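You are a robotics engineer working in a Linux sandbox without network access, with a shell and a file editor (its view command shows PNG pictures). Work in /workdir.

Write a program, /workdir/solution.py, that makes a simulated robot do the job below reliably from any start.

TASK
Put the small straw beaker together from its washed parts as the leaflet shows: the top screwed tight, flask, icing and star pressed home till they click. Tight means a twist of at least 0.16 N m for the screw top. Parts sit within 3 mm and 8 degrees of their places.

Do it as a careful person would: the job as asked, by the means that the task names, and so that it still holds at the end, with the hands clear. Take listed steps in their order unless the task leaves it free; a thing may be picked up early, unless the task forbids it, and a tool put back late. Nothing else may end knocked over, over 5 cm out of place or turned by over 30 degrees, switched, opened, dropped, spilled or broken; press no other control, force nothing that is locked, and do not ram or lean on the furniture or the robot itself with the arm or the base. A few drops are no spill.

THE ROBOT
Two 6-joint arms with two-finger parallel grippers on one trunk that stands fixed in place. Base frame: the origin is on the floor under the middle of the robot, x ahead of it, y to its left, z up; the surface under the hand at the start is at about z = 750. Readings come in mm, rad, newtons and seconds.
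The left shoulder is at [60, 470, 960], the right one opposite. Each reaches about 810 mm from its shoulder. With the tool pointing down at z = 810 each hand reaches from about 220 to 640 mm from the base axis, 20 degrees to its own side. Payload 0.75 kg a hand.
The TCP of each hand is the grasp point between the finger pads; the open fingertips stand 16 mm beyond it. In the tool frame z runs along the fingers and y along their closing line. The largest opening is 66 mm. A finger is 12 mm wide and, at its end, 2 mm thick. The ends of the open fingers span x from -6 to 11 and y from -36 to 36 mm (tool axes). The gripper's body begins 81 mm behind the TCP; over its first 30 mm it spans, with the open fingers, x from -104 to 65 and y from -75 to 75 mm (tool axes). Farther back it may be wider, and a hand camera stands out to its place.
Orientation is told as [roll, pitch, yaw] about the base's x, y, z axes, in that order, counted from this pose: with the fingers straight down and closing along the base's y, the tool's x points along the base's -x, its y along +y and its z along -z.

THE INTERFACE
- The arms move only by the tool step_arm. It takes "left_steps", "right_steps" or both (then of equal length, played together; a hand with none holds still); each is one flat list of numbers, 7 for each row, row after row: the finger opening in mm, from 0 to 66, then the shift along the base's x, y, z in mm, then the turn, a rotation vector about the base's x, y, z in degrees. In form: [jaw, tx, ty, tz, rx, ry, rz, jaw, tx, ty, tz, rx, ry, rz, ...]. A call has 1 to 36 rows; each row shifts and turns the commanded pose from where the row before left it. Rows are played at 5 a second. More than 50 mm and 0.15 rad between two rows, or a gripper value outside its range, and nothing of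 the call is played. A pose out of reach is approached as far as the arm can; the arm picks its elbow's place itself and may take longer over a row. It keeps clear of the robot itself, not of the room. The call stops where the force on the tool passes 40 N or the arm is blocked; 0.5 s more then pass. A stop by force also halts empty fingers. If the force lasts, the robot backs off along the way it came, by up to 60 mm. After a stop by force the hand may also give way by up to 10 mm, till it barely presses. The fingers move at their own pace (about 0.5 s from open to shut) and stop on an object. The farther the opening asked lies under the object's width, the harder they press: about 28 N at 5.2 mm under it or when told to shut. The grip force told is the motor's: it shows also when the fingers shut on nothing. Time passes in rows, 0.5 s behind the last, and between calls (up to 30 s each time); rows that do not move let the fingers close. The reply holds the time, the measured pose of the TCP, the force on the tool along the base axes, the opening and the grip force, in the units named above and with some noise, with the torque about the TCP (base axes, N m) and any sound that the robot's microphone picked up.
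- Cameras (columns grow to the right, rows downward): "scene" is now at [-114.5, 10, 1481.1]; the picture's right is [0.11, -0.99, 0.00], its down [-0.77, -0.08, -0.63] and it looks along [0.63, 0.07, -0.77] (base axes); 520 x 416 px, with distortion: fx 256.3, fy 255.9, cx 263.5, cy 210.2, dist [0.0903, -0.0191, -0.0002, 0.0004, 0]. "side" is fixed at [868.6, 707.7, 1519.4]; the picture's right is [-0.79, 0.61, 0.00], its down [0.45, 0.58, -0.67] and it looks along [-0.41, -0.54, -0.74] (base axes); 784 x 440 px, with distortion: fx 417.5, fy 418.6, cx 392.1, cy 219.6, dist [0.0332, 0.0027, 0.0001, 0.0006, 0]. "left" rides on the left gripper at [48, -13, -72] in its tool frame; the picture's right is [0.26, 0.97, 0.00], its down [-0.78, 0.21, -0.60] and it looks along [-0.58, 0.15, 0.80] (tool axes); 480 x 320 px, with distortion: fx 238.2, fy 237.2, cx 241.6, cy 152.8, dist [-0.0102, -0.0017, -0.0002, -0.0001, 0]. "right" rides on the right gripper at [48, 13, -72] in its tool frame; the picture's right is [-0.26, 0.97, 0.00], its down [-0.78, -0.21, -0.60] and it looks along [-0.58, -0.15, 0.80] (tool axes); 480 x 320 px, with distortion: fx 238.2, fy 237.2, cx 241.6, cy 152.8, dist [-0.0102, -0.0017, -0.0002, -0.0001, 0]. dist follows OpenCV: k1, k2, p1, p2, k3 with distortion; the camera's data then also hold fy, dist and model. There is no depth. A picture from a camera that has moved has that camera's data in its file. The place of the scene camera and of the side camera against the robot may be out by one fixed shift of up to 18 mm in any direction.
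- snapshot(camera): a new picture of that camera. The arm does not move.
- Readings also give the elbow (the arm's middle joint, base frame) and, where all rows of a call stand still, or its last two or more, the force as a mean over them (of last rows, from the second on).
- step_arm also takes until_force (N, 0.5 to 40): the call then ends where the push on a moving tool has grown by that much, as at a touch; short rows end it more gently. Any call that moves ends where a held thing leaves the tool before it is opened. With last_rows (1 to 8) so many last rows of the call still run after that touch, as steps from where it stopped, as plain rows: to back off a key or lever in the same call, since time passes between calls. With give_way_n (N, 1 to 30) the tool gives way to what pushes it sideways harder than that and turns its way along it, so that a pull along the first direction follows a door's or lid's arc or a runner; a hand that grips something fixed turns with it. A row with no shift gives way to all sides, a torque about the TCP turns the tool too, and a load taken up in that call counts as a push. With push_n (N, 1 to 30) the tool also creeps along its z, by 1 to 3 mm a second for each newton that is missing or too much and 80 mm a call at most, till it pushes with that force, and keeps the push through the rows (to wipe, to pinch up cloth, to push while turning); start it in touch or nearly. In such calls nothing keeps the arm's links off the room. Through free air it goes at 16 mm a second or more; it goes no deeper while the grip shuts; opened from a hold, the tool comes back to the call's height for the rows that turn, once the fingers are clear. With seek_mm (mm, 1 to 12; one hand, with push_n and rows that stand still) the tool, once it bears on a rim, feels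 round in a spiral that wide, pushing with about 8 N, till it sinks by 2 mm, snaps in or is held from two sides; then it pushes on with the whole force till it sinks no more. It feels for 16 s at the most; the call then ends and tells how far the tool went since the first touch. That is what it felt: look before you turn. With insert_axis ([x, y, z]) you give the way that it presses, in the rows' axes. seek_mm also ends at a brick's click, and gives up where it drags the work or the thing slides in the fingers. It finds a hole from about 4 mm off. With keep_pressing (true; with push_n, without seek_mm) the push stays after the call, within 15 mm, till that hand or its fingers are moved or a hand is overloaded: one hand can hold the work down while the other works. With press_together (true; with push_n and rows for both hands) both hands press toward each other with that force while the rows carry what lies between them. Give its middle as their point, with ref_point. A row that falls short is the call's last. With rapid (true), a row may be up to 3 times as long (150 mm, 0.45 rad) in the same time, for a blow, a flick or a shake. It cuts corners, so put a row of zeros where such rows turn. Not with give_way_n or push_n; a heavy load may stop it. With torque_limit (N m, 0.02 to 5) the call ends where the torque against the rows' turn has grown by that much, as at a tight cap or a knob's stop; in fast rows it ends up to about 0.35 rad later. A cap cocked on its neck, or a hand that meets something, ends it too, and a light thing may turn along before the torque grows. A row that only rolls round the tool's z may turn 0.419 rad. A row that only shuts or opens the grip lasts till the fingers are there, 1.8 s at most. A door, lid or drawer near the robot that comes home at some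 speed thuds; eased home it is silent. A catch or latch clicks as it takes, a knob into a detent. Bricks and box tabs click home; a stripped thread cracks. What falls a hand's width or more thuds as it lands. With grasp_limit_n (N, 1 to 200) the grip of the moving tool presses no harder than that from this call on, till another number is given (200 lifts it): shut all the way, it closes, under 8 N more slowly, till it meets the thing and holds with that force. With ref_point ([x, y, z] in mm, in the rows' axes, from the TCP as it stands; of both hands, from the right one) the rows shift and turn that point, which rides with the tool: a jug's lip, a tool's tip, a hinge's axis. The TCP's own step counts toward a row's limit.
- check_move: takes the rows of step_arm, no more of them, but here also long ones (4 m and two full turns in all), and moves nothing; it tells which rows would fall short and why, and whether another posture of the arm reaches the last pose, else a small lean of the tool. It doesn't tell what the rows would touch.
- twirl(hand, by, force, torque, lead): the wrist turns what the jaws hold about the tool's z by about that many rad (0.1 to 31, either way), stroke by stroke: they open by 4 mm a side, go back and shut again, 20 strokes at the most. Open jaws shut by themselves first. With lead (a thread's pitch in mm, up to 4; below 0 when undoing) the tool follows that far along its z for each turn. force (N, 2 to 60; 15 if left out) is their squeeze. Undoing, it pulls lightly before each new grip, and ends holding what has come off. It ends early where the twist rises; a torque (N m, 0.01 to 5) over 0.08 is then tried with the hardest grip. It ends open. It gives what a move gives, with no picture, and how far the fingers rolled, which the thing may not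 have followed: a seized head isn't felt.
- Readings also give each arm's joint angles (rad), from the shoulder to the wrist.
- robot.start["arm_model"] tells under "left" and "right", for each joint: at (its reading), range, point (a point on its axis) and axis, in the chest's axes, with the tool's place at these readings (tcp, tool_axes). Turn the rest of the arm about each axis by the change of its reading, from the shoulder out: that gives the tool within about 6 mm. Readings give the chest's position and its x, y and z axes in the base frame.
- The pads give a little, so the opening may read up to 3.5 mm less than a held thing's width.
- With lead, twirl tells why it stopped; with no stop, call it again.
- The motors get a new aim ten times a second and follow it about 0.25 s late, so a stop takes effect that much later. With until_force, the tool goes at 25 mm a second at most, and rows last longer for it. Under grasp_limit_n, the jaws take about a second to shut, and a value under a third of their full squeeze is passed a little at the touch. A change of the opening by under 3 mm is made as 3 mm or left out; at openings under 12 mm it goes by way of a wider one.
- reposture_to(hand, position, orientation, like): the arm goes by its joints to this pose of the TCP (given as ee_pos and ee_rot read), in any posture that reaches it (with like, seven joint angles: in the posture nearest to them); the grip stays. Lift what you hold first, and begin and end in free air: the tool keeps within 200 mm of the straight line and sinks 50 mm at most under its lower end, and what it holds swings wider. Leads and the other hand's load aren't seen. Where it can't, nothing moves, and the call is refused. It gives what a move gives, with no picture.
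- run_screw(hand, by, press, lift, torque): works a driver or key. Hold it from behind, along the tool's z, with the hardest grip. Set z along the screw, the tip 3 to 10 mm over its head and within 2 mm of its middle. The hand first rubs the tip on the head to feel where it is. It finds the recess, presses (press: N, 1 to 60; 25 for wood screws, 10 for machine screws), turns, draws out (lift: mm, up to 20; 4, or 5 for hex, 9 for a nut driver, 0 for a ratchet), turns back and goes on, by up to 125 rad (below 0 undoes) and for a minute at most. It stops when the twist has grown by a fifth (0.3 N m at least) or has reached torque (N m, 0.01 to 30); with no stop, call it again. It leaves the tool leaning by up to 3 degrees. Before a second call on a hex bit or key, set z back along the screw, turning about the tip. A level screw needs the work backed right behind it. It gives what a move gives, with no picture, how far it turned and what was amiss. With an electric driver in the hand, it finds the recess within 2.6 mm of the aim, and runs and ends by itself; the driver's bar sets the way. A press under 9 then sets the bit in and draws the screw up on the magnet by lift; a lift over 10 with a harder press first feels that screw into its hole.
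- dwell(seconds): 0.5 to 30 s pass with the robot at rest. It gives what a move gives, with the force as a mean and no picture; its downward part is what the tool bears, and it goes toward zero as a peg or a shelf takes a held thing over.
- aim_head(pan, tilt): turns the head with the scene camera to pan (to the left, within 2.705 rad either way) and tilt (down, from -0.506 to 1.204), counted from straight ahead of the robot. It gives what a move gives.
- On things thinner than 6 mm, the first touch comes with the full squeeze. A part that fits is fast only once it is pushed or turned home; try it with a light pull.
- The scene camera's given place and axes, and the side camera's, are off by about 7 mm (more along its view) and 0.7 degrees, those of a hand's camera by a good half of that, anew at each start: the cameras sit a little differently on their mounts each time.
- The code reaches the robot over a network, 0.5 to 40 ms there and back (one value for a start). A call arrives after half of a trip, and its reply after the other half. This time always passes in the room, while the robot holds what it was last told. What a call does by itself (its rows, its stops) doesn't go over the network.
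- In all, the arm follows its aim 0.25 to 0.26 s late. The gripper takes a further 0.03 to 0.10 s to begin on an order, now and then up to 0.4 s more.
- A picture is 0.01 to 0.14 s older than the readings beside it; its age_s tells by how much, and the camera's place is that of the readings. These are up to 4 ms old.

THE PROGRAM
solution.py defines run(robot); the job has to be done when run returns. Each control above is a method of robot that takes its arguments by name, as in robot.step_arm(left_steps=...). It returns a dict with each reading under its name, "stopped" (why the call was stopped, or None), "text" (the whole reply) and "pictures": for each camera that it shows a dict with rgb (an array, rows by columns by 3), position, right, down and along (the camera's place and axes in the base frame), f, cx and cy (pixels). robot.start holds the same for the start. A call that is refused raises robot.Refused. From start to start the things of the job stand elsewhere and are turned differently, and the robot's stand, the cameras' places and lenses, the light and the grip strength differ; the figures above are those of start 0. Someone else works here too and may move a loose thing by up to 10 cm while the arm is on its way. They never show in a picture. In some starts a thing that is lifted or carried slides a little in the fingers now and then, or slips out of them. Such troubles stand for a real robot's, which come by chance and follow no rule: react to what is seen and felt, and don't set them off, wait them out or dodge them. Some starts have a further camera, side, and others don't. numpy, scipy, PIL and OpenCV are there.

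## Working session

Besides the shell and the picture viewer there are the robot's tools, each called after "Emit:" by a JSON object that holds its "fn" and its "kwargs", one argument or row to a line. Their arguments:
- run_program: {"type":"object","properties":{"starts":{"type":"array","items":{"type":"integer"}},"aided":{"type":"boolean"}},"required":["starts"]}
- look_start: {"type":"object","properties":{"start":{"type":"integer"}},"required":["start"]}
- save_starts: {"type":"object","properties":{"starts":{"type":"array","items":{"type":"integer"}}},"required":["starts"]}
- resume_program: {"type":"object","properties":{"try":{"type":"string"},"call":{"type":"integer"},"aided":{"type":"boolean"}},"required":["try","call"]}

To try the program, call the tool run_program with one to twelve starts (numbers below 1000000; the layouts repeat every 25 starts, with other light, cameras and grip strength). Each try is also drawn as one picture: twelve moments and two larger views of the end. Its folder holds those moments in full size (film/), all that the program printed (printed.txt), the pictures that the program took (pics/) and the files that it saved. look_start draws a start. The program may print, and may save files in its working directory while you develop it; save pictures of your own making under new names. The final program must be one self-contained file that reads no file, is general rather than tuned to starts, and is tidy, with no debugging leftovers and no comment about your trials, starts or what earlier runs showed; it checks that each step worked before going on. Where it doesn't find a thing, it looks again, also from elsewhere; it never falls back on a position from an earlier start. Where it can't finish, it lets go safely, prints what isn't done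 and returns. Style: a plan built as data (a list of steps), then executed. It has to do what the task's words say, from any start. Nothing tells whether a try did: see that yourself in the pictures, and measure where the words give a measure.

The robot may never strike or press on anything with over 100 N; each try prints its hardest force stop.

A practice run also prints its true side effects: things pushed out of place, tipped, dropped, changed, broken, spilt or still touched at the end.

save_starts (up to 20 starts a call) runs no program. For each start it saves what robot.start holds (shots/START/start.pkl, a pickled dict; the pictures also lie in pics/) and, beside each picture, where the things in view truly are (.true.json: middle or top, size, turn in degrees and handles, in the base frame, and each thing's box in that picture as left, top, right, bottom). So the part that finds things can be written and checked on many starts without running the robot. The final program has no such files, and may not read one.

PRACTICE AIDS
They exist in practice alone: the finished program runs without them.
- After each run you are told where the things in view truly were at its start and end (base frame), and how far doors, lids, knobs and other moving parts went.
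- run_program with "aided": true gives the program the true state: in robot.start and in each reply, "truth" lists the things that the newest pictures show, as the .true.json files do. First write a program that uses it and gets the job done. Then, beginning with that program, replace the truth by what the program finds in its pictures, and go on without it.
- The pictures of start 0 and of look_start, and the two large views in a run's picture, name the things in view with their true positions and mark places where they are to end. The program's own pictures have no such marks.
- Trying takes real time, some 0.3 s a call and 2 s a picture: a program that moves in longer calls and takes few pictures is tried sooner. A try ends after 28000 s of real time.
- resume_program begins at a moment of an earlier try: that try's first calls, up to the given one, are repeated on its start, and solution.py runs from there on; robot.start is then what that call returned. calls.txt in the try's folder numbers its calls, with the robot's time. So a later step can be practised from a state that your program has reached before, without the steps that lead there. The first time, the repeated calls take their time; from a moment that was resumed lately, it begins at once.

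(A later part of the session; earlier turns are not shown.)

```bash
cd /workdir && cat src/b_parts.py; cat dev/off.py dev/k.sh; grep -n "flask" runs/076_start530/notes.txt | cut -c1-190 | head -70
```

```text
# ---------------------------------------------------------------- the things of the job


@dataclass
class Grip:
    """Where the fingers meet a part: at a height, aside along its x and across along its y, with their tips depth beyond.

    They close across its axis, from any of the spins round it and leans from it (in degrees), unless canted about its y.
    closing moves the point along the closing line, to take a wall, and chord square to that, where the part is too wide;
    corner moves it across the fingertip. Where the part is thin, they feel for what it lies on.
    """
    height: float
    width: float
    depth: float
    squeeze: float
    spins: tuple = tuple(range(0, 360, 10))
    aside: float = 0.0
    across: float = 0.0
    closing: float = 0.0
    leans: tuple = tuple(range(-170, 181, 10))
    chord: float = 0.0
    corner: float = 0.0
    cant: float = 0.0
    thin: bool = False
    cost: float = 0.0

    @property
    def pad(self):
        return np.array([FINGER_MIDDLE + self.corner, 0, FINGER_TIP - self.depth])


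@dataclass
class Part:
    """A thing's shape about its own axis, z, and how it looks, lies and may be held.

    grips are good for fitting it, shifting ones only for moving it about on the table, ends for swinging it
    round its axis, and the crown for pressing it down. It lies at one of the tilts in rests, and tips into
    one of them if it is let go at a tilt in perches. Where the fingers reach below it, it has to drop a little.
    """
    name: str
    mesh: Mesh
    colour: complex = None
    stands_out: callable = None
    rests: tuple = (0,)
    perches: tuple = ()
    drop: float = 0.0
    grips: tuple = ()
    shifting: tuple = ()
    ends: tuple = ()
    crown: Grip = None
    symmetry: float = 0.0
    clear: bool = False
    soft: bool = False
    rim: tuple = None
    trusted: callable = lambda points: np.ones(len(points), bool)

    def __post_init__(self):
        self.cloud = self.mesh.cloud(max(2.0, self.mesh.radius / 30))
        self.sparse = self.mesh.cloud(max(5.0, self.mesh.radius / 9))


def chroma(rgb):
    """Hue and saturation as one complex number."""
    red, green, blue = np.moveaxis(np.asarray(rgb, np.float32), -1, 0)
    light = (red + green + blue) / 3 + 15
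    return (red - (green + blue) / 2) / light + 0.866j * (green - blue) / light


def brightness(rgb):
    return np.log(rgb.sum(-1) + 30)


def darkness(rgb):
    return -brightness(rgb)


def blueness(rgb):
    return 2.5 * (np.log(rgb[..., 2] + 15) - np.log(rgb[..., 0] + 15))


def finger_mesh(side):
    sections = [(17.8, -1.6, 8.4, 0, 1.5), (-32, -19.1, 18.2, 4.6, 23.3), (-44, -29, 29, 5, 28), (-58, -29, 29, 5, 28)]
    return Mesh(skin([[(back, side * inner, z), (front, side * inner, z), (front, side * outer, z),
                       (back, side * outer, z)] for z, back, front, inner, outer in sections]))


def boot_mesh():
    """A cup whose bottom shows only from below."""
    vertices, faces = lathe([(28, 0)], False)
    upward = np.linalg.det(vertices[faces] + Z)[:, None] > 0
    return Mesh(lathe([(28, 0), (32, 0), (36, 35.3), (28, 35.3)]), (vertices, np.where(upward, faces[:, ::-1], faces)))


def collar_mesh():
    handle = np.array([(30, 1), (49.5, -0.3), (56.2, -6.5), (61.8, -26), (61.4, -32.2), (54.8, -46.8), (50.5, -56)])
    return Mesh(ring(21.5, 28, 0, 4.8), tube(handle, 4.2), tube(handle * [-1, 1], 4.2))


def icing_mesh():
    angles = np.arange(40) * np.pi / 20
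    profile = [(4, 0, 0), (24.4, 0, 0.6), (26.2, 1.9, 0.6), (26.2, 9, 0.6), (21.7, 14.8, 0.4), (10, 17, 0), (4, 17.5, 0)]
    return Mesh(skin([np.c_[(r + wave * np.cos(8 * angles))[:, None] * np.c_[np.cos(angles), np.sin(angles)],
                            np.full(40, z)] for r, z, wave in profile], closed=True))


def star_mesh():
    angles, radii = np.arange(10) * np.pi / 5, np.tile([20, 12.1], 5)
    faces = [np.c_[radii * np.sin(angles), np.full(10, y), 37.5 + radii * np.cos(angles)] for y in (-5.3, 5.3)]
    return Mesh(skin(faces), ring(4.2, 7.5, 0, 26.6))


def board_mesh():
    return Mesh(box((-130, -75, 0), (130, 75, 8)), ring(4.5, 8, 7, 55, (95, 45)),
                box((-101, -64, 7), (-89, -16, 22)), lathe([(15, 21), (15, 26.5)], False, (-95, -40)),
                box((-41, -46, 7), (36, -34, 22)), lathe([(8, 21), (8, 26.5)], False, (-25, -40)),
                lathe([(23, 7), (23, 76), (20, 76), (20, 82)], False, (-35, 35)),
                lathe([(3, 7), (3, 28)], False, (95, -40), 12))


def leaflet_mesh():
    return Mesh(skin([[(x, 0, 0), (x, 147, 265), (x, 149, 264), (x, 2, 0)] for x in (-210, 210)]))


def crown(height, opening, spins=Grip.spins):
    """Fingertips that far apart, just over a face at that height that they can press on."""
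    return Grip(height + 3, opening, 0, 0, spins, leans=(0, 10, 20, 30))


FINE = tuple(range(-175, 181, 5))
ALONG, ACROSS, NEARLY_ACROSS = (90, 270), (0, 180), (0, 15, 30, 150, 165, 180, 195, 210, 330, 345)
PARTS = {part.name: part for part in [
    Part("boot", boot_mesh(), stands_out=brightness, rests=(0, 180, 83.5), perches=(45,), soft=True, rim=(32, 35.3),
         grips=[Grip(28, 8, 6, 10, closing=31.5)], shifting=[Grip(6, 59, 3, 12, chord=chord) for chord in (-18, 18)]),
    Part("flask", Mesh(lathe([(25.8, 0), (25.8, 107.5), (20.3, 108.6), (20.3, 133), (17.5, 133), (17.5, 113)], False)),
         stands_out=blueness, rests=(90, 0), grips=[Grip(75, 52, 12, 40), Grip(92, 52, 12, 40, cost=1)],
         shifting=[Grip(height, 52, 12, 40, cost=1) for height in (20, 50)], crown=crown(133, 36.5), clear=True),
    Part("band", Mesh(ring(27, 30, 0, 31.6)), chroma((170, 150, 25)), rests=(0, 90),
         grips=[Grip(29, 3, 3, 20, closing=28.5)], shifting=[Grip(15.8, 60, 6, 4, cost=4)], crown=crown(31.6, 55)),
    Part("collar", collar_mesh(), chroma((215, 115, 160)), rests=(0, 68, 180), perches=(88,), symmetry=np.pi,
         grips=[Grip(2.4, 56, 5, 15, NEARLY_ACROSS), Grip(2.4, 56, 5, 20, (45, 60, 120, 135, 225, 240, 300, 315), cost=1)],
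         shifting=[Grip(height, 8.4, depth, 25, spins, side * aside, cost=5 - depth / 2) for side in (-1, 1) for depth in (6, 3)
                   for height, aside, spins in ((-29, 61.6, range(0, 360, 20)), (0.2, 42, ACROSS))],
         ends=[Grip(height, 8.4, 10, 6, spins, side * aside, cost=cost) for side in (-1, 1) for height, aside, spins, cost
               in ((-6.5, 56.2, ACROSS, 0), (-29, 61.6, ACROSS, 0), (-29, 61.6, NEARLY_ACROSS, 2))],
         crown=crown(4.8, 47, NEARLY_ACROSS)),
    Part("sieve", Mesh(lathe([(14.6, 0), (16.1, 2.8), (16.1, 95.8), (20.4, 95.8), (20.4, 97.6), (16.3, 97.6),
                              (16.3, 101), (14.4, 101), (14.4, 80)], False)),
         chroma((190, 45, 40)), rests=(0, 87, 180), grips=[Grip(96.7, 41, 3, 12)], crown=crown(97.6, 35),
         shifting=[Grip(height, 32, 5, 12, leans=range(50, 131, 10), cost=2) for height in (15, 45, 70)]),
    Part("seal", Mesh(ring(16.9, 20.4, 0, 4.8)), chroma((45, 100, 185)), drop=4,
         grips=[Grip(8.2, 3.5, 0, 200, spins, closing=19.3, leans=(30,), corner=4.1, cost=cost)
                for spins, cost in (((-8, 0, 8, 172, 180, 188), 0), (Grip.spins, 6))],
         shifting=[Grip(2.4, 3.5, depth, 200, closing=18.7, leans=range(-50, 51, 10), cost=8 - depth) for depth in (3, 1)]),
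    Part("top", Mesh(lathe([(22, 0), (27.1, 0), (27.1, 27.4), (8.8, 27.4), (8.8, 39), (4, 39), (4, 24), (22, 24)])),
         chroma((135, 75, 42)), rests=(0, 90, 155), grips=[Grip(17, 54, 8, 20)]),
    Part("straw", Mesh(lathe([(3.5, 0), (3.5, 106.5), (7.3, 106.5), (7.3, 109.7), (3.5, 109.7), (3.5, 139)],
                             False, sides=20)),
         chroma((180, 100, 22)), rests=(88,), crown=crown(109.7, 10), soft=True,
         grips=[Grip(126, 7, 5, 8), Grip(126, 7, 2, 8, cost=1), Grip(126, 7, 0, 8, cost=3)],
         shifting=[Grip(height, 7, depth, 8, leans=range(60, 121, 10), thin=True, cost=3 - depth)
                   for height in (15, 40, 65, 90) for depth in (2, 0)]),
    Part("loop", Mesh(ring(10, 15, 0, 4.2), ring(11, 15, 0, 4.2, (48, 0)), box((12, -5, 0.01), (35.5, 5, 4.19))),
         chroma((135, 90, 190)), symmetry=2 * np.pi, crown=crown(4.2, 23, ACROSS), soft=True,
         grips=[Grip(2.1, 30, 4, 10, ACROSS, aside=48), Grip(2.6, 30, 1.4, 1, ACROSS, aside=48, thin=True, cost=8)],
         ends=[Grip(2.1, 30, 8, 5, NEARLY_ACROSS, aside=48)]),
    Part("icing", icing_mesh(), chroma((110, 190, 175)), rests=(0, 180), perches=(70,), symmetry=np.pi / 4,
         grips=[Grip(5.5, 52, 3.5, 40), Grip(6.2, 52, 2.4, 40, cost=1), Grip(6.6, 52, 1.2, 40, cost=3)],
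         crown=crown(17.2, 16)),
    Part("star", star_mesh(), chroma((215, 115, 160)), rests=(93,), symmetry=np.pi,
         grips=[Grip(42, 40, depth, 40, ALONG, cost=(3 - depth) / 2) for depth in (3, 1.5, 0)], crown=crown(57.5, 0, ACROSS),
         shifting=[Grip(height, width, depth, 20, ALONG, leans=FINE, cant=cant, cost=2.5 - depth / 2 + dearer)
                   for height, width, cants, dearer in ((38, 40, range(-40, 41, 10), 0), (38, 40, (-57, -50, 50, 57), 1),
                                                        (11, 15, [0], 0), (29, 58, range(70, 111, 10), 1))
                   for cant in cants for depth in (2.5, 0)]),
    Part("board", board_mesh(), stands_out=brightness, symmetry=2 * np.pi, shifting=[Grip(62, 46, 12, 40, aside=-35, across=35)]),
    Part("leaflet", leaflet_mesh(), stands_out=brightness, symmetry=2 * np.pi),
]}
BOARD_HALF, BOARD_THICKNESS = np.array([130, 75]), 8
ON_BOARD = {"seal": frame((-95, -40, 22)), "loop": frame((-25, -40, 22)), "straw": frame((95, 45, 8))}

FINGER_TIP, FINGER_MIDDLE = 17.8, 3.4
HAND_BOXES = np.array([[(-37, -75, -125), (37, 75, -81)], [(30, -35, -115), (65, 35, -78)],
                       [(-105, -35, -190), (0, 35, -86)], [(-35, -40, -235), (35, 40, -111)]], float)
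HAND_PIECES = {side: Part("finger", finger_mesh(side), stands_out=darkness, trusted=lambda points: points[:, 2] > -20)
               for side in (-1, 1)}
HAND_PIECES[0] = Part("gripper", Mesh(*(box(*corners) for corners in HAND_BOXES)))
from core import *
exec(open('/workdir/dev/hooks.py').read())
def note(t): print(t)
import core; core.note=note; core.dbg_yaw=dbg_yaw; core.DBG=DBG
class R: pass
def offline(run,name):
    import glob
    d=sorted(glob.glob(f'/workdir/runs/{run}*'))[-1]
    S=pickle.load(open(f'{d}/state_{name}.pkl','rb')); r=R(); r.start=S.get('reading') or load_views(os.path.basename(d))[-1][2]; r.Refused=Exception
    return load_job(r,f'{d}/state_{name}.pkl')
#!/bin/bash
# usage: k.sh run-pattern [from] [to]   key lines
d=$(ls -d /workdir/runs/${1:-0}* | tail -1); echo $d; grep -E "^[0-9]+ (pick|SETBACK|misfit|screw|square|twirled|== [a-z]+ |Trace| [a-z]+ attempt| shut| pinched|  >> (heard|stopped))" $d/notes.txt | awk -v t=${2:-0} -v u=${3:-99999} '$1>=t && $1<=u' | sed 's/np.float64//g; s/array//g; s/  */ /g; s/ direct True//; s/ tool z.*//; s/ force [0-9.]* at.*//; s/ at ((.*//; s/ w [0-9.]* ((.*//; s/stopped in row.*hand): //; s/; the commanded.*//; s/ cpu [0-9]*//' | sed -E 's/([0-9]\.[0-9][0-9])[0-9]+/\1/g; s/^[0-9]+ (shut|pinched|misfit|>>|[a-z]+ attempt|twirled|square)/\1/' | cut -c1-110 | awk '{ if ($2=="==" || $2=="SETBACK") printf "\n%s", $0; else printf " | %s", $0 } END {print ""}'
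31:64     guess flask share 0.75 support 0.63 at [475. 192. 776.] axis [-0.96 -0.26 -0.  ]
32:64     guess flask share 0.74 support 0.75 at [494. 197. 776.] axis [0.96 0.26 0.  ]
73:129 == flask call 62 cpu 72 real 461
74:129 pick flask left cost 5.4 direct True lean 70 open 66.0 tool z [-0.28 -0.25 -0.93] q [24. 54. 61. 19. 77. 31.]
75:137   m019 0.05 flask at [427.7 190.6 776. ] tilt 90.0 d [-0.5  3.1  0. ] [-0.   0.  -8.1] sq -0.00 true-est [68.4 52.8 -0.1] tilt 90
76:137     guess flask share 0.76 support 0.57 at [578. 260. 776.] axis [ 0.83  0.56 -0.  ]
77:137     guess flask share 0.70 support 0.31 at [592. 268. 776.] axis [-0.79 -0.61 -0.  ]
78:137     guess flask share 0.61 support 0.29 at [594. 258. 817.] axis [ 0. -0.  1.]
79:137     guess flask share 0.25 support 0.41 at [481. 113. 817.] axis [-0.  0.  1.]
80:137     guess flask share 0.25 support 0.38 at [478. 114. 817.] axis [-0.07  0.05  1.  ]
81:137     guess flask share 0.23 support 0.08 at [515. 163. 776.] axis [0.34 0.94 0.  ]
82:137     guess flask share 0.23 support 0.02 at [516. 164. 775.] axis [0.31 0.94 0.11]
83:137     guess flask share 0.19 support 0.08 at [512. 158. 776.] axis [-0.33 -0.94 -0.  ]
84:137     guess flask share 0.19 support 0.00 at [511. 157. 777.] axis [-0.34 -0.94  0.05]
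85:137 pick flask left cost 7.8 direct True lean -70 open 66.0 tool z [-0.19 -0.33 -0.93] q [  15.   61.   45.   20.   82. -138.]
86:146   m020 0.71 flask at [525.4 224.5 773.4] tilt 87.1 d [2.9 0.8 0.4] [ 1.6 -2.5 -0.5] sq -0.00 true-est [-18.8  -9.1  -0.7] tilt 90
108:162   m021 0.46 flask at [523.9 223.6 851. ] tilt 89.3 d [ 0.7  0.1 -1. ] [0.3 0.6 0.2] sq 0.00 true-est [-18.9  -9.5   1.3] tilt 90
114:186   m024 0.43 flask at [299.2  -1.1 804.1] tilt 2.3 d [ 1.9  0.2 -1.9] [-0.1  2.4  0. ] sq 0.00 true-est [ -3.2   0.7 -19.6] tilt 175
116:186   m024 0.46 flask at [ 2.992e+02 -6.000e-01  8.072e+02] tilt 4.6 d [ 2.1 -0.  -1.6] [-3.1  1.9  1.2] sq -0.00 true-est [ -4.8  -2.  -22.5] tilt 175
117:186   m024 0.72 flask at [298.8  -1.1 808.9] tilt 5.4 d [ 1.4 -0.  -0.9] [-2.   0.9  0.8] sq -0.00 true-est [ -4.9  -2.3 -24.1] tilt 175
130:196  flask attempt: 26.8 of 30.3 left; [-0.4  0.8  0. ]
199:243   m026 0.68 flask at [298.8  -2.  773.3] tilt 1.0 d [-3.2 -0.8 -2. ] [-0.5 -2.2 -3.1] sq 0.00 true-est [ -3.5   0.1 -17.8] tilt 180
201:243 misfit flask [17.7  0.3  1.5] support 0.68
203:255   m028 0.66 flask at [300.8  -1.7 756.9] tilt 0.5 d [-0.5 -0.5  2.2] [-0.3  0.5  0.5] sq 0.00 true-est [-5.3  0.5 -1.4] tilt 180
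205:255   m028 0.67 flask at [301.   -1.4 765.5] tilt 0.1 d [-0.5 -0.5  2.8] [-0.3  0.1  0.7] sq -0.00 true-est [ -4.9   0.3 -10. ] tilt 180
207:255   m028 0.62 flask at [301.   -1.5 772. ] tilt 0.3 d [-0.5 -0.4  1.4] [-0.4  0.1  1. ] sq -0.00 true-est [ -5.    0.2 -16.5] tilt 180
209:255   m028 0.59 flask at [301.2  -1.4 781. ] tilt 0.3 d [-0.8 -0.5  2.3] [-0.1 -0.3  0. ] sq 0.00 true-est [ -4.8   0.5 -25.5] tilt 180
211:255   m028 0.58 flask at [300.9  -3.6 787.8] tilt 1.6 d [-0.2 -0.7  0.9] [-1.7  0.3  0.5] sq -0.00 true-est [ -5.1   0.8 -32.3] tilt 180
213:255 misfit flask [10.8  0.6  0.5] closer look 0.67
215:262   m030 0.47 flask at [300.6  -3.3 766.3] tilt 0.4 d [-0.6 -1.   0.6] [ 0.  -0.3  0.4] sq -0.00 true-est [ -4.7   1.9 -10.8] tilt 180
253:289   m033 0.59 flask at [3.017e+02 1.000e-01 7.659e+02] tilt 1.6 d [ 0.1  0.5 -0.4] [ 1.8 -0.7 -0.4] sq -0.00 true-est [ -4.9   0.6 -10.3] tilt 180
255:289 misfit flask [11.   0.3  1.5] support 0.59
257:298   m035 0.70 flask at [301.3  -1.1 756.7] tilt 0.2 d [-0.5 -0.2  2. ] [-0.1 -0.2  1.2] sq 0.00 true-est [-5.1  0.2 -1.2] tilt 180
259:298 misfit flask [2.  0.2 0.3] closer look 0.78
260:298 SETBACK flask: the flask is not home
263:305   m037 0.58 flask at [301.8  -1.1 761.7] tilt 0.7 d [-0.3 -0.5  4.9] [ 0.6 -0.7  0.2] sq -0.00 true-est [-5.1  0.5 -6.2] tilt 180
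299:331   m040 0.62 flask at [3.027e+02 2.000e-01 7.661e+02] tilt 2.1 d [ 0.2 -0.1  4.1] [ 1.2 -0.8  0.4] sq 0.00 true-est [ -5.1   0.7 -10.5] tilt 180
301:331 misfit flask [11.   0.8  2.1] support 0.62
303:339   m042 0.74 flask at [301.5  -1.9 756.9] tilt 0.3 d [-0.4 -0.4  2.2] [-0.3 -0.2 -1.5] sq 0.00 true-est [-5.1  0.8 -1.4] tilt 180
305:339 misfit flask [2.2 0.5 0.5] closer look 0.82
306:339 SETBACK flask: the flask is not home
309:346   m044 0.60 flask at [302.2  -1.3 762. ] tilt 1.0 d [-0.  -0.1  4.8] [ 0.9 -0.9 -0.5] sq -0.00 true-est [-5.1  0.9 -6.5] tilt 180
347:373   m047 0.56 flask at [302.7  -1.8 766.3] tilt 1.5 d [-0.1 -0.8  4.2] [ 0.4 -0.3  0.3] sq -0.00 true-est [ -5.2   1.8 -10.8] tilt 180
349:373 misfit flask [11.3  0.9  1.5] support 0.56
351:381   m049 0.71 flask at [301.4  -1.8 756.8] tilt 0.3 d [-0.3 -0.1  2.1] [-0.4 -0.2  1.2] sq 0.00 true-est [-5.1  0.5 -1.3] tilt 180
353:381 misfit flask [2.1 0.3 0.6] closer look 0.79
384:426   m054 0.56 flask at [3.007e+02 3.000e-01 7.569e+02] tilt 0.4 d [0.1 0.  0.6] [0.  0.  1.1] sq -0.00 true-est [-5.2 -1.2 -1.4] tilt 180
385:426   parts flask 0.56 [0.1 0.  0.6]
410:443   m056 0.33 flask at [ 3.003e+02 -4.000e-01  7.550e+02] tilt 1.0 d [0.2 0.7 0.2] [-0.1  0.  -0.2] sq -0.00 true-est [-5.3 -3.8 48.6] tilt 175
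411:443   parts flask 0.33 [0.2 0.7 0.2]
414:458   m058 0.18 flask at [ 3.003e+02 -7.000e-01  7.549e+02] tilt 0.3 d [-0.1  0.2 -0.1] [-0.  -0.  -0.1] sq 0.00 true-est [-13.5  71.4 -21.4] tilt 66
417:458   m058 0.19 flask at [ 3.003e+02 -5.000e-01  7.552e+02] tilt 0.2 d [0.  0.4 0. ] [ 0.  -0.  -0.1] sq 0.00 true-est [-13.   71.3 -21.7] tilt 66
418:458   parts flask 0.19 [0.  0.4 0. ]
421:458   m058 0.17 flask at [ 2.997e+02 -1.000e-01  7.553e+02] tilt 0.4 d [-0.3  0.3 -0.1] [ 0.  -0.   0.1] sq 0.00 true-est [-12.3  70.8 -21.8] tilt 66
422:458   parts flask 0.17 [-0.3  0.3 -0.1]
425:458   m058 0.15 flask at [ 2.998e+02 -4.000e-01  7.552e+02] tilt 0.4 d [-0.3  0.3 -0. ] [ 0. -0.  0.] sq 0.00 true-est [-12.4  71.2 -21.7] tilt 66
426:458   parts flask 0.15 [-0.3  0.3 -0. ]
429:458   m058 0.15 flask at [ 3.001e+02 -2.000e-01  7.551e+02] tilt 0.2 d [-0.1  0.4 -0. ] [ 0. -0. -0.] sq 0.00 true-est [-13.   71.  -21.6] tilt 66
430:458   parts flask 0.15 [-0.1  0.4 -0. ]
433:458   m058 0.17 flask at [ 3.003e+02 -7.000e-01  7.549e+02] tilt 0.3 d [-0.1  0.2 -0.2] [-0.  -0.  -0.1] sq -0.00 true-est [-13.4  71.4 -21.4] tilt 66
434:458   parts flask 0.17 [-0.1  0.2 -0.2]
437:458   m058 0.14 flask at [ 3.002e+02 -5.000e-01  7.549e+02] tilt 0.3 d [-0.   0.2 -0.1] [-0.  -0.   0.1] sq 0.00 true-est [-13.4  71.2 -21.4] tilt 66
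438:458   parts flask 0.14 [-0.   0.2 -0.1]
441:458   m058 0.14 flask at [300.4  -0.8 754.9] tilt 0.4 d [ 0.1 -0.1 -0. ] [-0.  -0.  -0.1] sq 0.00 true-est [-13.7  71.5 -21.4] tilt 66
442:458   parts flask 0.14 [ 0.1 -0.1 -0. ]
445:458   m058 0.20 flask at [300.2  -0.9 755.2] tilt 0.3 d [0.1 0.1 0.1] [-0. -0.  0.] sq -0.00 true-est [-13.2  71.6 -21.7] tilt 66
446:458   parts flask 0.20 [0.1 0.1 0.1]
449:458   m058 0.18 flask at [ 3.002e+02 -6.000e-01  7.551e+02] tilt 0.2 d [0.1 0.2 0. ] [-0.  -0.   0.2] sq -0.00 true-est [-13.2  71.4 -21.6] tilt 66
450:458   parts flask 0.18 [0.1 0.2 0. ]
453:458   m058 0.22 flask at [300.3  -0.8 755.2] tilt 0.2 d [ 0.1 -0.1  0. ] [-0. -0.  0.] sq 0.00 true-est [-13.5  71.6 -21.7] tilt 66
```

```bash
cd /workdir && cat dev/hooks.py | head -120; cat dev/core.py | head -40; ls runs/076_start530 | head -40; sed -n 70,130p runs/076_start530/notes.txt | cut -c1-170
```

```text
# ---------------------------------------------------------------- development hooks
import pickle, time, os, traceback
NAMES=dict(boot='boot',band='band',collar='collar',sieve='sieve',seal='seal',straw='straw',loop='loop',flask='flask',top='screw top',icing='icing',star='star',board='board',leaflet='leaflet')
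DBG=dict(t=0,views=[],truth={},n=0,notes=None,calls=0,cpu=time.process_time(),t0=time.time())
def note(text):
    if DBG['notes'] is None: DBG['notes']=open('notes.txt','w')
    DBG['notes'].write(f"{DBG['t']:.0f} {text}\n"); DBG['notes'].flush()
def take_truth(reply):
    for t in reply.get('truth') or []:
        for n in NAMES:
            if NAMES[n] in t['name']: DBG['truth'][n]=t
def log_reply(reply,rig=None,args={}):
    for h,a in rig.arms.items():
        if h+'_steps' in args:
            with open('joints.pkl','ab') as f: pickle.dump((h,reply['t'],a.aim,a.posture.pose,a.joints,a.force,reply[h+'_wrist_torque'],len(args[h+'_steps'])//7),f)
    DBG['t']=reply['t']; DBG['calls']+=1; take_truth(reply)
    for line in reply['text'].split('\n'):
        if not line.startswith(('t:','left_','right_','left joints al','right joints al','chest','head ','stops so')) and line.strip(): note('  >> '+line[:300])
def log_view(rig,hand,reply):
    take_truth(reply); DBG['calls']+=reply is not rig.robot.start
    P=dict(reply['pictures'][hand]); P['rgb']=cv2.imencode('.png',P['rgb'])[1]
    with open('views.pkl','ab') as f: pickle.dump((hand,P,{k:v for k,v in rig.reading.items() if k not in('pictures','truth')},dict(DBG['truth'])),f)
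    DBG['n']+=1
def home_of(n,t):
    c=np.array(t['centre']); yaw=t['yaw']*DEG; R=turn(yaw*Z)
    if n=='leaflet': return frame([*(c-96.5*R[:,1])[:2],750],R)
    if n=='board': return frame([c[0],c[1],750],R)
    if n=='flask' and t['tilt']>45: R=R@turn(np.pi/2*Y)
    else: R=R@turn(t['tilt']*DEG*X)
    return frame(c-R@PARTS[n].mesh.centre,R)
def overlay(view,matches,s=2):
    im=cv2.resize((255*np.clip(view.rgb/255,0,1)**.75).astype(np.uint8)[:,:,::-1],None,fx=s,fy=s,interpolation=cv2.INTER_CUBIC)
    for m in matches:
        if m.view is not view or not len(m.points): continue
        px=view.project(apply(view.sees(m.body),m.points)); r=m.misses()
        for p,w,e,o in zip(px,m.weights,r,m.outer):
            c=((0,255,0) if o else (255,255,0)) if abs(e)<1 and w>.25 else (0,0,255)
            cv2.circle(im,tuple(((p+.5)*s*8-4).astype(int)),7,c,-1,cv2.LINE_AA,3)
    return im
def describe(job,b):
    P=job.rig.arms[b.hand].pose@b.pose if b.hand else b.pose; t=DBG['truth'].get(b.part.name)
    return f"{b.part.name} at {P[:3,3].round(1)} tilt {angle_between(P[:3,2],Z)/DEG:.1f} d {b.x[:3].round(1)} {(b.x[3:6]/DEG).round(1)} sq {b.x[6]:.2f}"+(f" true-est {(t['centre']-apply(P,b.part.mesh.centre)).round(1)} tilt {t['tilt']}" if t else '')
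def sketch(job,views,matches,bodies):
    for k,v in enumerate(views): cv2.imwrite(f"m{DBG['n']:03d}_{k}_{bodies[0].part.name}.jpg",overlay(v,matches))
    for b in [b for b in bodies if b.part.name not in list(job.built)[1:-1]]: note(f"  m{DBG['n']:03d} {support(matches,b):.2f} {describe(job,b)}")
    if len(bodies)>2: note('  parts '+' '.join(f"{b.part.name} {support(matches,b):.2f} {b.x[:3].round(1)}" for b in bodies if b.part.name in list(job.built)[1:]))
def dbg_offset(step):
    if step.part=='seal' and DBG.get('seal_off'):
        DBG['seal_off']=False; a=np.random.uniform(0,6.3); note(f'OFFSET seal {a:.1f}'); return turn(a*Z)@X*2.5+2.5*Z
    return np.zeros(3)
def dbg_yaw(step):
    return DBG.get('yaws',{}).get(step.part,0)*DEG if isinstance(step,Step) else 0
def peek(job,hand,tag):
    v=job.rig.view(hand); cv2.imwrite(f"m{DBG['n']:03d}_{tag}.jpg",overlay(v,[]))
    note('  truth '+'; '.join(f"{n} {t['centre']} {t['tilt']}° {t['foot_top_z']}" for n,t in DBG['truth'].items() if n in list(job.built)[-1:]+[a.held.part.name for a in job.arms if a.held]))
def save_state(job,name):
    S=dict(calls=DBG['calls'],clicks=job.rig.clicks,tight=job.tight,last_seen=job.last_seen,built=dict(job.built),things={n:b.pose for n,b in job.things.items()},arms=[(a.calibration.x.copy(),a.calibration.told_mount,a.aim,a.jaw) for a in job.arms],truth=dict(DBG['truth']),held=[a.held and (a.held.part.name,a.held.pose,a.held.x[6],[*a.held.part.grips,*a.held.part.shifting].index(a.hold.grip)) for a in job.arms],reading={k:v for k,v in job.rig.reading.items() if k not in('pictures','truth')})
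    pickle.dump(S,open(f'state_{name}.pkl','wb')); note(f"== {name} call {DBG['calls']} cpu {time.process_time()-DBG['cpu']:.0f} real {time.time()-DBG['t0']:.0f}")
def load_job(robot,path):
    S=pickle.load(open(path,'rb')); job=Job.__new__(Job); rig=job.rig=Rig.__new__(Rig); rig.robot,rig.reading,rig.clicks=robot,robot.start,S.get('clicks',0); job.rounds=itertools.count(); job.board_drawn=False; job.silent=[]; job.tight,job.presses,job.setback,job.last_seen=S.get('tight',False),0,None,S.get('last_seen',{})
    if 'left_ee_pos' not in rig.reading: rig.reading=robot.dwell(seconds=.5)
    rig.arms={h:Arm(rig,h) for h in HANDS}; job.arms=list(rig.arms.values())
    for a,(x,m,aim,jaw) in zip(job.arms,S['arms']): a.calibration.x[:]=x; a.calibration.told_mount=m; a.aim=aim; a.jaw=jaw; a.slack=np.zeros(6)
    DBG['calls']=S.get('calls',0); job.built={}
    for st in PLAN[:len(S['built'])]: job.built[st.part]=job.built.get(st.onto,0)+st.seat
    pass; job.things={n:Body(PARTS[n],P) for n,P in S['things'].items()}; DBG['truth']=S['truth']
    for a,h in zip(job.arms,S.get('held',())):
        if h: a.held=Body(PARTS[h[0]],h[1],HELD,a.hand,h[2]); a.hold=Hold([*PARTS[h[0]].grips,*PARTS[h[0]].shifting][h[3]],h[1])
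    return job
import os,glob
os.environ.setdefault('OMP_NUM_THREADS','1'); os.environ.setdefault('OPENBLAS_NUM_THREADS','1')
for _f in sorted(glob.glob('/workdir/src/*.py')): exec(compile(open(_f).read(),_f,'exec'))
import pickle
np.set_printoptions(precision=2,suppress=True,linewidth=170)
def posture_of(o,h): return Posture(frame(o[h+'_ee_pos'],Rotation.from_euler('xyz',o[h+'_ee_rot']).as_matrix()@TOOL_DOWN),np.delete(o[h+'_joint angles'],2),o[h+'_width'])
def views_of(L,cals,first=None):
    V=[];prev=first
    for tag,o in L:
        if 'left_ee_pos' in o: prev=o
        for h,P in o['pictures'].items():
            if h in HANDS:
                v=View(h,P,{k:posture_of(prev,k) for k in HANDS},cals); v.tag=tag; v.raw=P['rgb']; v.truth=o.get('truth'); V.append(v)
    for h in HANDS:
        G=[inverse(v.postures[h].pose)@v.told for v in V if v.hand==h]
        if G: cals[h].told_mount=frame(np.mean(G,0)[:3,3],Rotation.from_matrix(np.mean(G,0)[:3,:3]).as_matrix())
    return V
def draw(view,matches,s=3,crop=None,gamma=.75):
    im=cv2.resize((255*np.clip(view.rgb/255,0,1)**gamma).astype(np.uint8)[:,:,::-1],None,fx=s,fy=s,interpolation=cv2.INTER_CUBIC)
    for m in matches:
        if m.view is not view or not len(m.points): continue
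        px=view.project(apply(view.sees(m.body),m.points)); r=m.misses()
        for p,f,w,e,o in zip(px,m.found,m.weights,r,m.outer):
            c=((0,255,0) if o else (255,255,0)) if abs(e)<1 and w>.15 else (0,0,255)
            cv2.circle(im,tuple(((p+.5)*s*8-4).astype(int)),8,c,-1,cv2.LINE_AA,3)
    if crop is not None:
        x,y,w,h=crop; x=int(np.clip(x-w/2,0,view.width-w)); y=int(np.clip(y-h/2,0,view.height-h)); im=im[y*s:(y+h)*s,x*s:(x+w)*s]
    return im
def load_views(d):
    L=[]
    with open(f'/workdir/runs/{d}/views.pkl','rb') as f:
        while True:
            try: L.append(pickle.load(f))
            except EOFError: return L
def load_state(d,name):
    S=pickle.load(open(f'/workdir/runs/{d}/state_{name}.pkl','rb')); cals={h:Calibration(h) for h in HANDS}
    for h,a in zip(HANDS,S['arms']): cals[h].x[:]=a[0]; cals[h].told_mount=a[1]
    return S,cals
def view_of(rec,cals):
    h,P,o,t=rec; P=dict(P); P['rgb']=cv2.imdecode(P['rgb'],1); v=View(h,P,{k:posture_of(o,k) for k in HANDS},cals); v.truth=t; v.reading=o; return v
calls.txt
film
film.png
joints.pkl
m031_crown.jpg
m038_crown.jpg
m045_crown.jpg
notes.txt
pics
printed.txt
solution.py
state_band.pkl
state_boot.pkl
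state_end.pkl
state_flask.pkl
state_setback223.pkl
state_setback268.pkl
state_setback374.pkl
state_setback430.pkl
state_setback485.pkl
state_setback540.pkl
state_setback595.pkl
state_setback650.pkl
state_setback705.pkl
state_surveyed.pkl
views.pkl
128    glide ahead -0.9 off [-0.9  2.3  0. ] twist 0.0 push 1.0
129   m018 0.86 boot at [299.8   0.8 750.1] tilt 0.4 d [-1.2 -0.4  0.1] [-0.4  0.1 -0. ] sq 0.00 true-est [-3.8 -1.  -0.7] tilt 0
129 misfit boot [0.1 0.  0.4] support 0.86
129 == flask call 62 cpu 72 real 461
129 pick flask left cost 5.4 direct True lean 70 open 66.0 tool z [-0.28 -0.25 -0.93] q [24. 54. 61. 19. 77. 31.]
137   m019 0.05 flask at [427.7 190.6 776. ] tilt 90.0 d [-0.5  3.1  0. ] [-0.   0.  -8.1] sq -0.00 true-est [68.4 52.8 -0.1] tilt 90
137     guess flask share 0.76 support 0.57 at [578. 260. 776.] axis [ 0.83  0.56 -0.  ]
137     guess flask share 0.70 support 0.31 at [592. 268. 776.] axis [-0.79 -0.61 -0.  ]
137     guess flask share 0.61 support 0.29 at [594. 258. 817.] axis [ 0. -0.  1.]
137     guess flask share 0.25 support 0.41 at [481. 113. 817.] axis [-0.  0.  1.]
137     guess flask share 0.25 support 0.38 at [478. 114. 817.] axis [-0.07  0.05  1.  ]
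137     guess flask share 0.23 support 0.08 at [515. 163. 776.] axis [0.34 0.94 0.  ]
137     guess flask share 0.23 support 0.02 at [516. 164. 775.] axis [0.31 0.94 0.11]
137     guess flask share 0.19 support 0.08 at [512. 158. 776.] axis [-0.33 -0.94 -0.  ]
137     guess flask share 0.19 support 0.00 at [511. 157. 777.] axis [-0.34 -0.94  0.05]
137 pick flask left cost 7.8 direct True lean -70 open 66.0 tool z [-0.19 -0.33 -0.93] q [  15.   61.   45.   20.   82. -138.]
146   m020 0.71 flask at [525.4 224.5 773.4] tilt 87.1 d [2.9 0.8 0.4] [ 1.6 -2.5 -0.5] sq -0.00 true-est [-18.8  -9.1  -0.7] tilt 90
146    glide ahead 32.9 off [ 2.4  0.6 -0.4] twist 3.0 push -0.7
148    glide ahead 14.6 off [ 0.7 -1.3  0.2] twist 1.6 push -0.1
149    glide ahead 3.9 off [ 0.3 -1.5  0.3] twist 0.7 push 1.7
149    glide ahead -0.2 off [ 0.5 -0.4  0. ] twist 0.0 push -0.3
149    glide ahead 25.8 off [ 0.5 -0.4  0. ] twist 0.0 push -0.3
150    glide ahead 21.8 off [ 0.2 -0.3  0. ] twist 0.0 push 1.6
151    glide ahead 15.8 off [ 0.5  0.1 -0.1] twist 0.0 push 0.8
152    glide ahead 8.1 off [ 0.6  0.  -0.1] twist 0.0 push 1.0
152    glide ahead 2.1 off [ 0.8 -0.1 -0.1] twist 0.0 push 2.0
153    glide ahead 1.0 off [ 0.3 -0.3  0. ] twist 0.0 push -0.5
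154    glide ahead 0.8 off [-1.   0.4  0. ] twist 0.0 push 0.6
154    glide ahead 0.5 off [-0.8  0.6 -0. ] twist 0.0 push 0.7
156  shut 50.4 force 29.9 at (np.float64(0.13288469210214415), array([-0.14607807,  1.021099  , -0.18699014]))
156    glide ahead 53.0 off [0. 0. 0.] twist 0.0 push -1.5
157    glide ahead 49.9 off [ 1.4 -1.5  0. ] twist 0.8 push 1.9
158    glide ahead 40.3 off [-0.1 -0.6  0. ] twist 0.0 push 3.0
158    glide ahead 30.7 off [ 0.4 -0.3  0. ] twist 0.0 push 2.9
159    glide ahead 20.5 off [-0.9  0.5  0. ] twist 0.0 push 2.0
160    glide ahead 11.1 off [-0.8  0.6  0. ] twist 0.0 push 2.1
160    glide ahead 1.5 off [-1.3  0.6  0. ] twist 0.0 push 1.9
161    glide ahead -0.4 off [-1.1  0.7  0. ] twist 0.0 push 2.8
162   m021 0.46 flask at [523.9 223.6 851. ] tilt 89.3 d [ 0.7  0.1 -1. ] [0.3 0.6 0.2] sq 0.00 true-est [-18.9  -9.5   1.3] tilt 90
174    glide ahead 19.2 off [-5.8  0.4  0. ] twist 0.9 push 0.1
175    glide ahead 7.1 off [-1.  -0.3  0. ] twist 0.0 push 0.8
176    glide ahead 2.0 off [ 0.2 -0.4  0. ] twist 0.0 push 1.5
176    glide ahead 1.7 off [-0.2  0.1  0. ] twist 0.0 push 1.9
177    glide ahead 0.2 off [ 0.  -0.2  0. ] twist 0.0 push 1.5
186   m024 0.43 flask at [299.2  -1.1 804.1] tilt 2.3 d [ 1.9  0.2 -1.9] [-0.1  2.4  0. ] sq 0.00 true-est [ -3.2   0.7 -19.6] tilt 175
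186   m024 0.75 boot at [ 2.992e+02 -6.000e-01  7.507e+02] tilt 0.3 d [-0.6 -1.5  0.7] [ 0.3 -0.1  0. ] sq -0.00 true-est [-3.2  0.7 -1.4] tilt 0
186   m024 0.46 flask at [ 2.992e+02 -6.000e-01  8.072e+02] tilt 4.6 d [ 2.1 -0.  -1.6] [-3.1  1.9  1.2] sq -0.00 true-est [ -4.8  -2.  -22.5] tilt 175
186   m024 0.72 flask at [298.8  -1.1 808.9] tilt 5.4 d [ 1.4 -0.  -0.9] [-2.   0.9  0.8] sq -0.00 true-est [ -4.9  -2.3 -24.1] tilt 175
186   m024 0.76 boot at [ 2.993e+02 -2.000e-01  7.502e+02] tilt 0.3 d [0.1 0.4 0.2] [ 0.2 -0.2  0. ] sq 0.00 true-est [-3.3  0.2 -0.9] tilt 0
186    glide ahead 20.4 off [0.4 0.8 0. ] twist 5.4 push -0.2
190    glide ahead 10.4 off [-0.1 -0.5  0. ] twist 2.9 push 1.2
191    glide ahead 3.0 off [ 0.5 -0.9  0. ] twist 1.4 push 0.5
192    glide ahead 1.9 off [-0.3 -0.4  0. ] twist 0.8 push -0.2
192    glide ahead 0.3 off [ 0.5 -0.1  0. ] twist 0.0 push -0.1
192    glide ahead 7.3 off [ 0.5 -0.1  0. ] twist 0.0 push -0.1
193    glide ahead 6.2 off [ 0.3 -0.2  0. ] twist 0.0 push 1.0
194    glide ahead 3.1 off [ 0.4 -0.7  0. ] twist 0.0 push 1.3
194    glide ahead 1.0 off [-0.  -0.1  0. ] twist 0.0 push 1.3
195    glide ahead 1.1 off [-0.6  0.5  0. ] twist 0.0 push 0.4
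196    glide ahead 0.5 off [-0.4  0.8  0. ] twist 0.0 push 1.9
196  flask attempt: 26.8 of 30.3 left; [-0.4  0.8  0. ]
```

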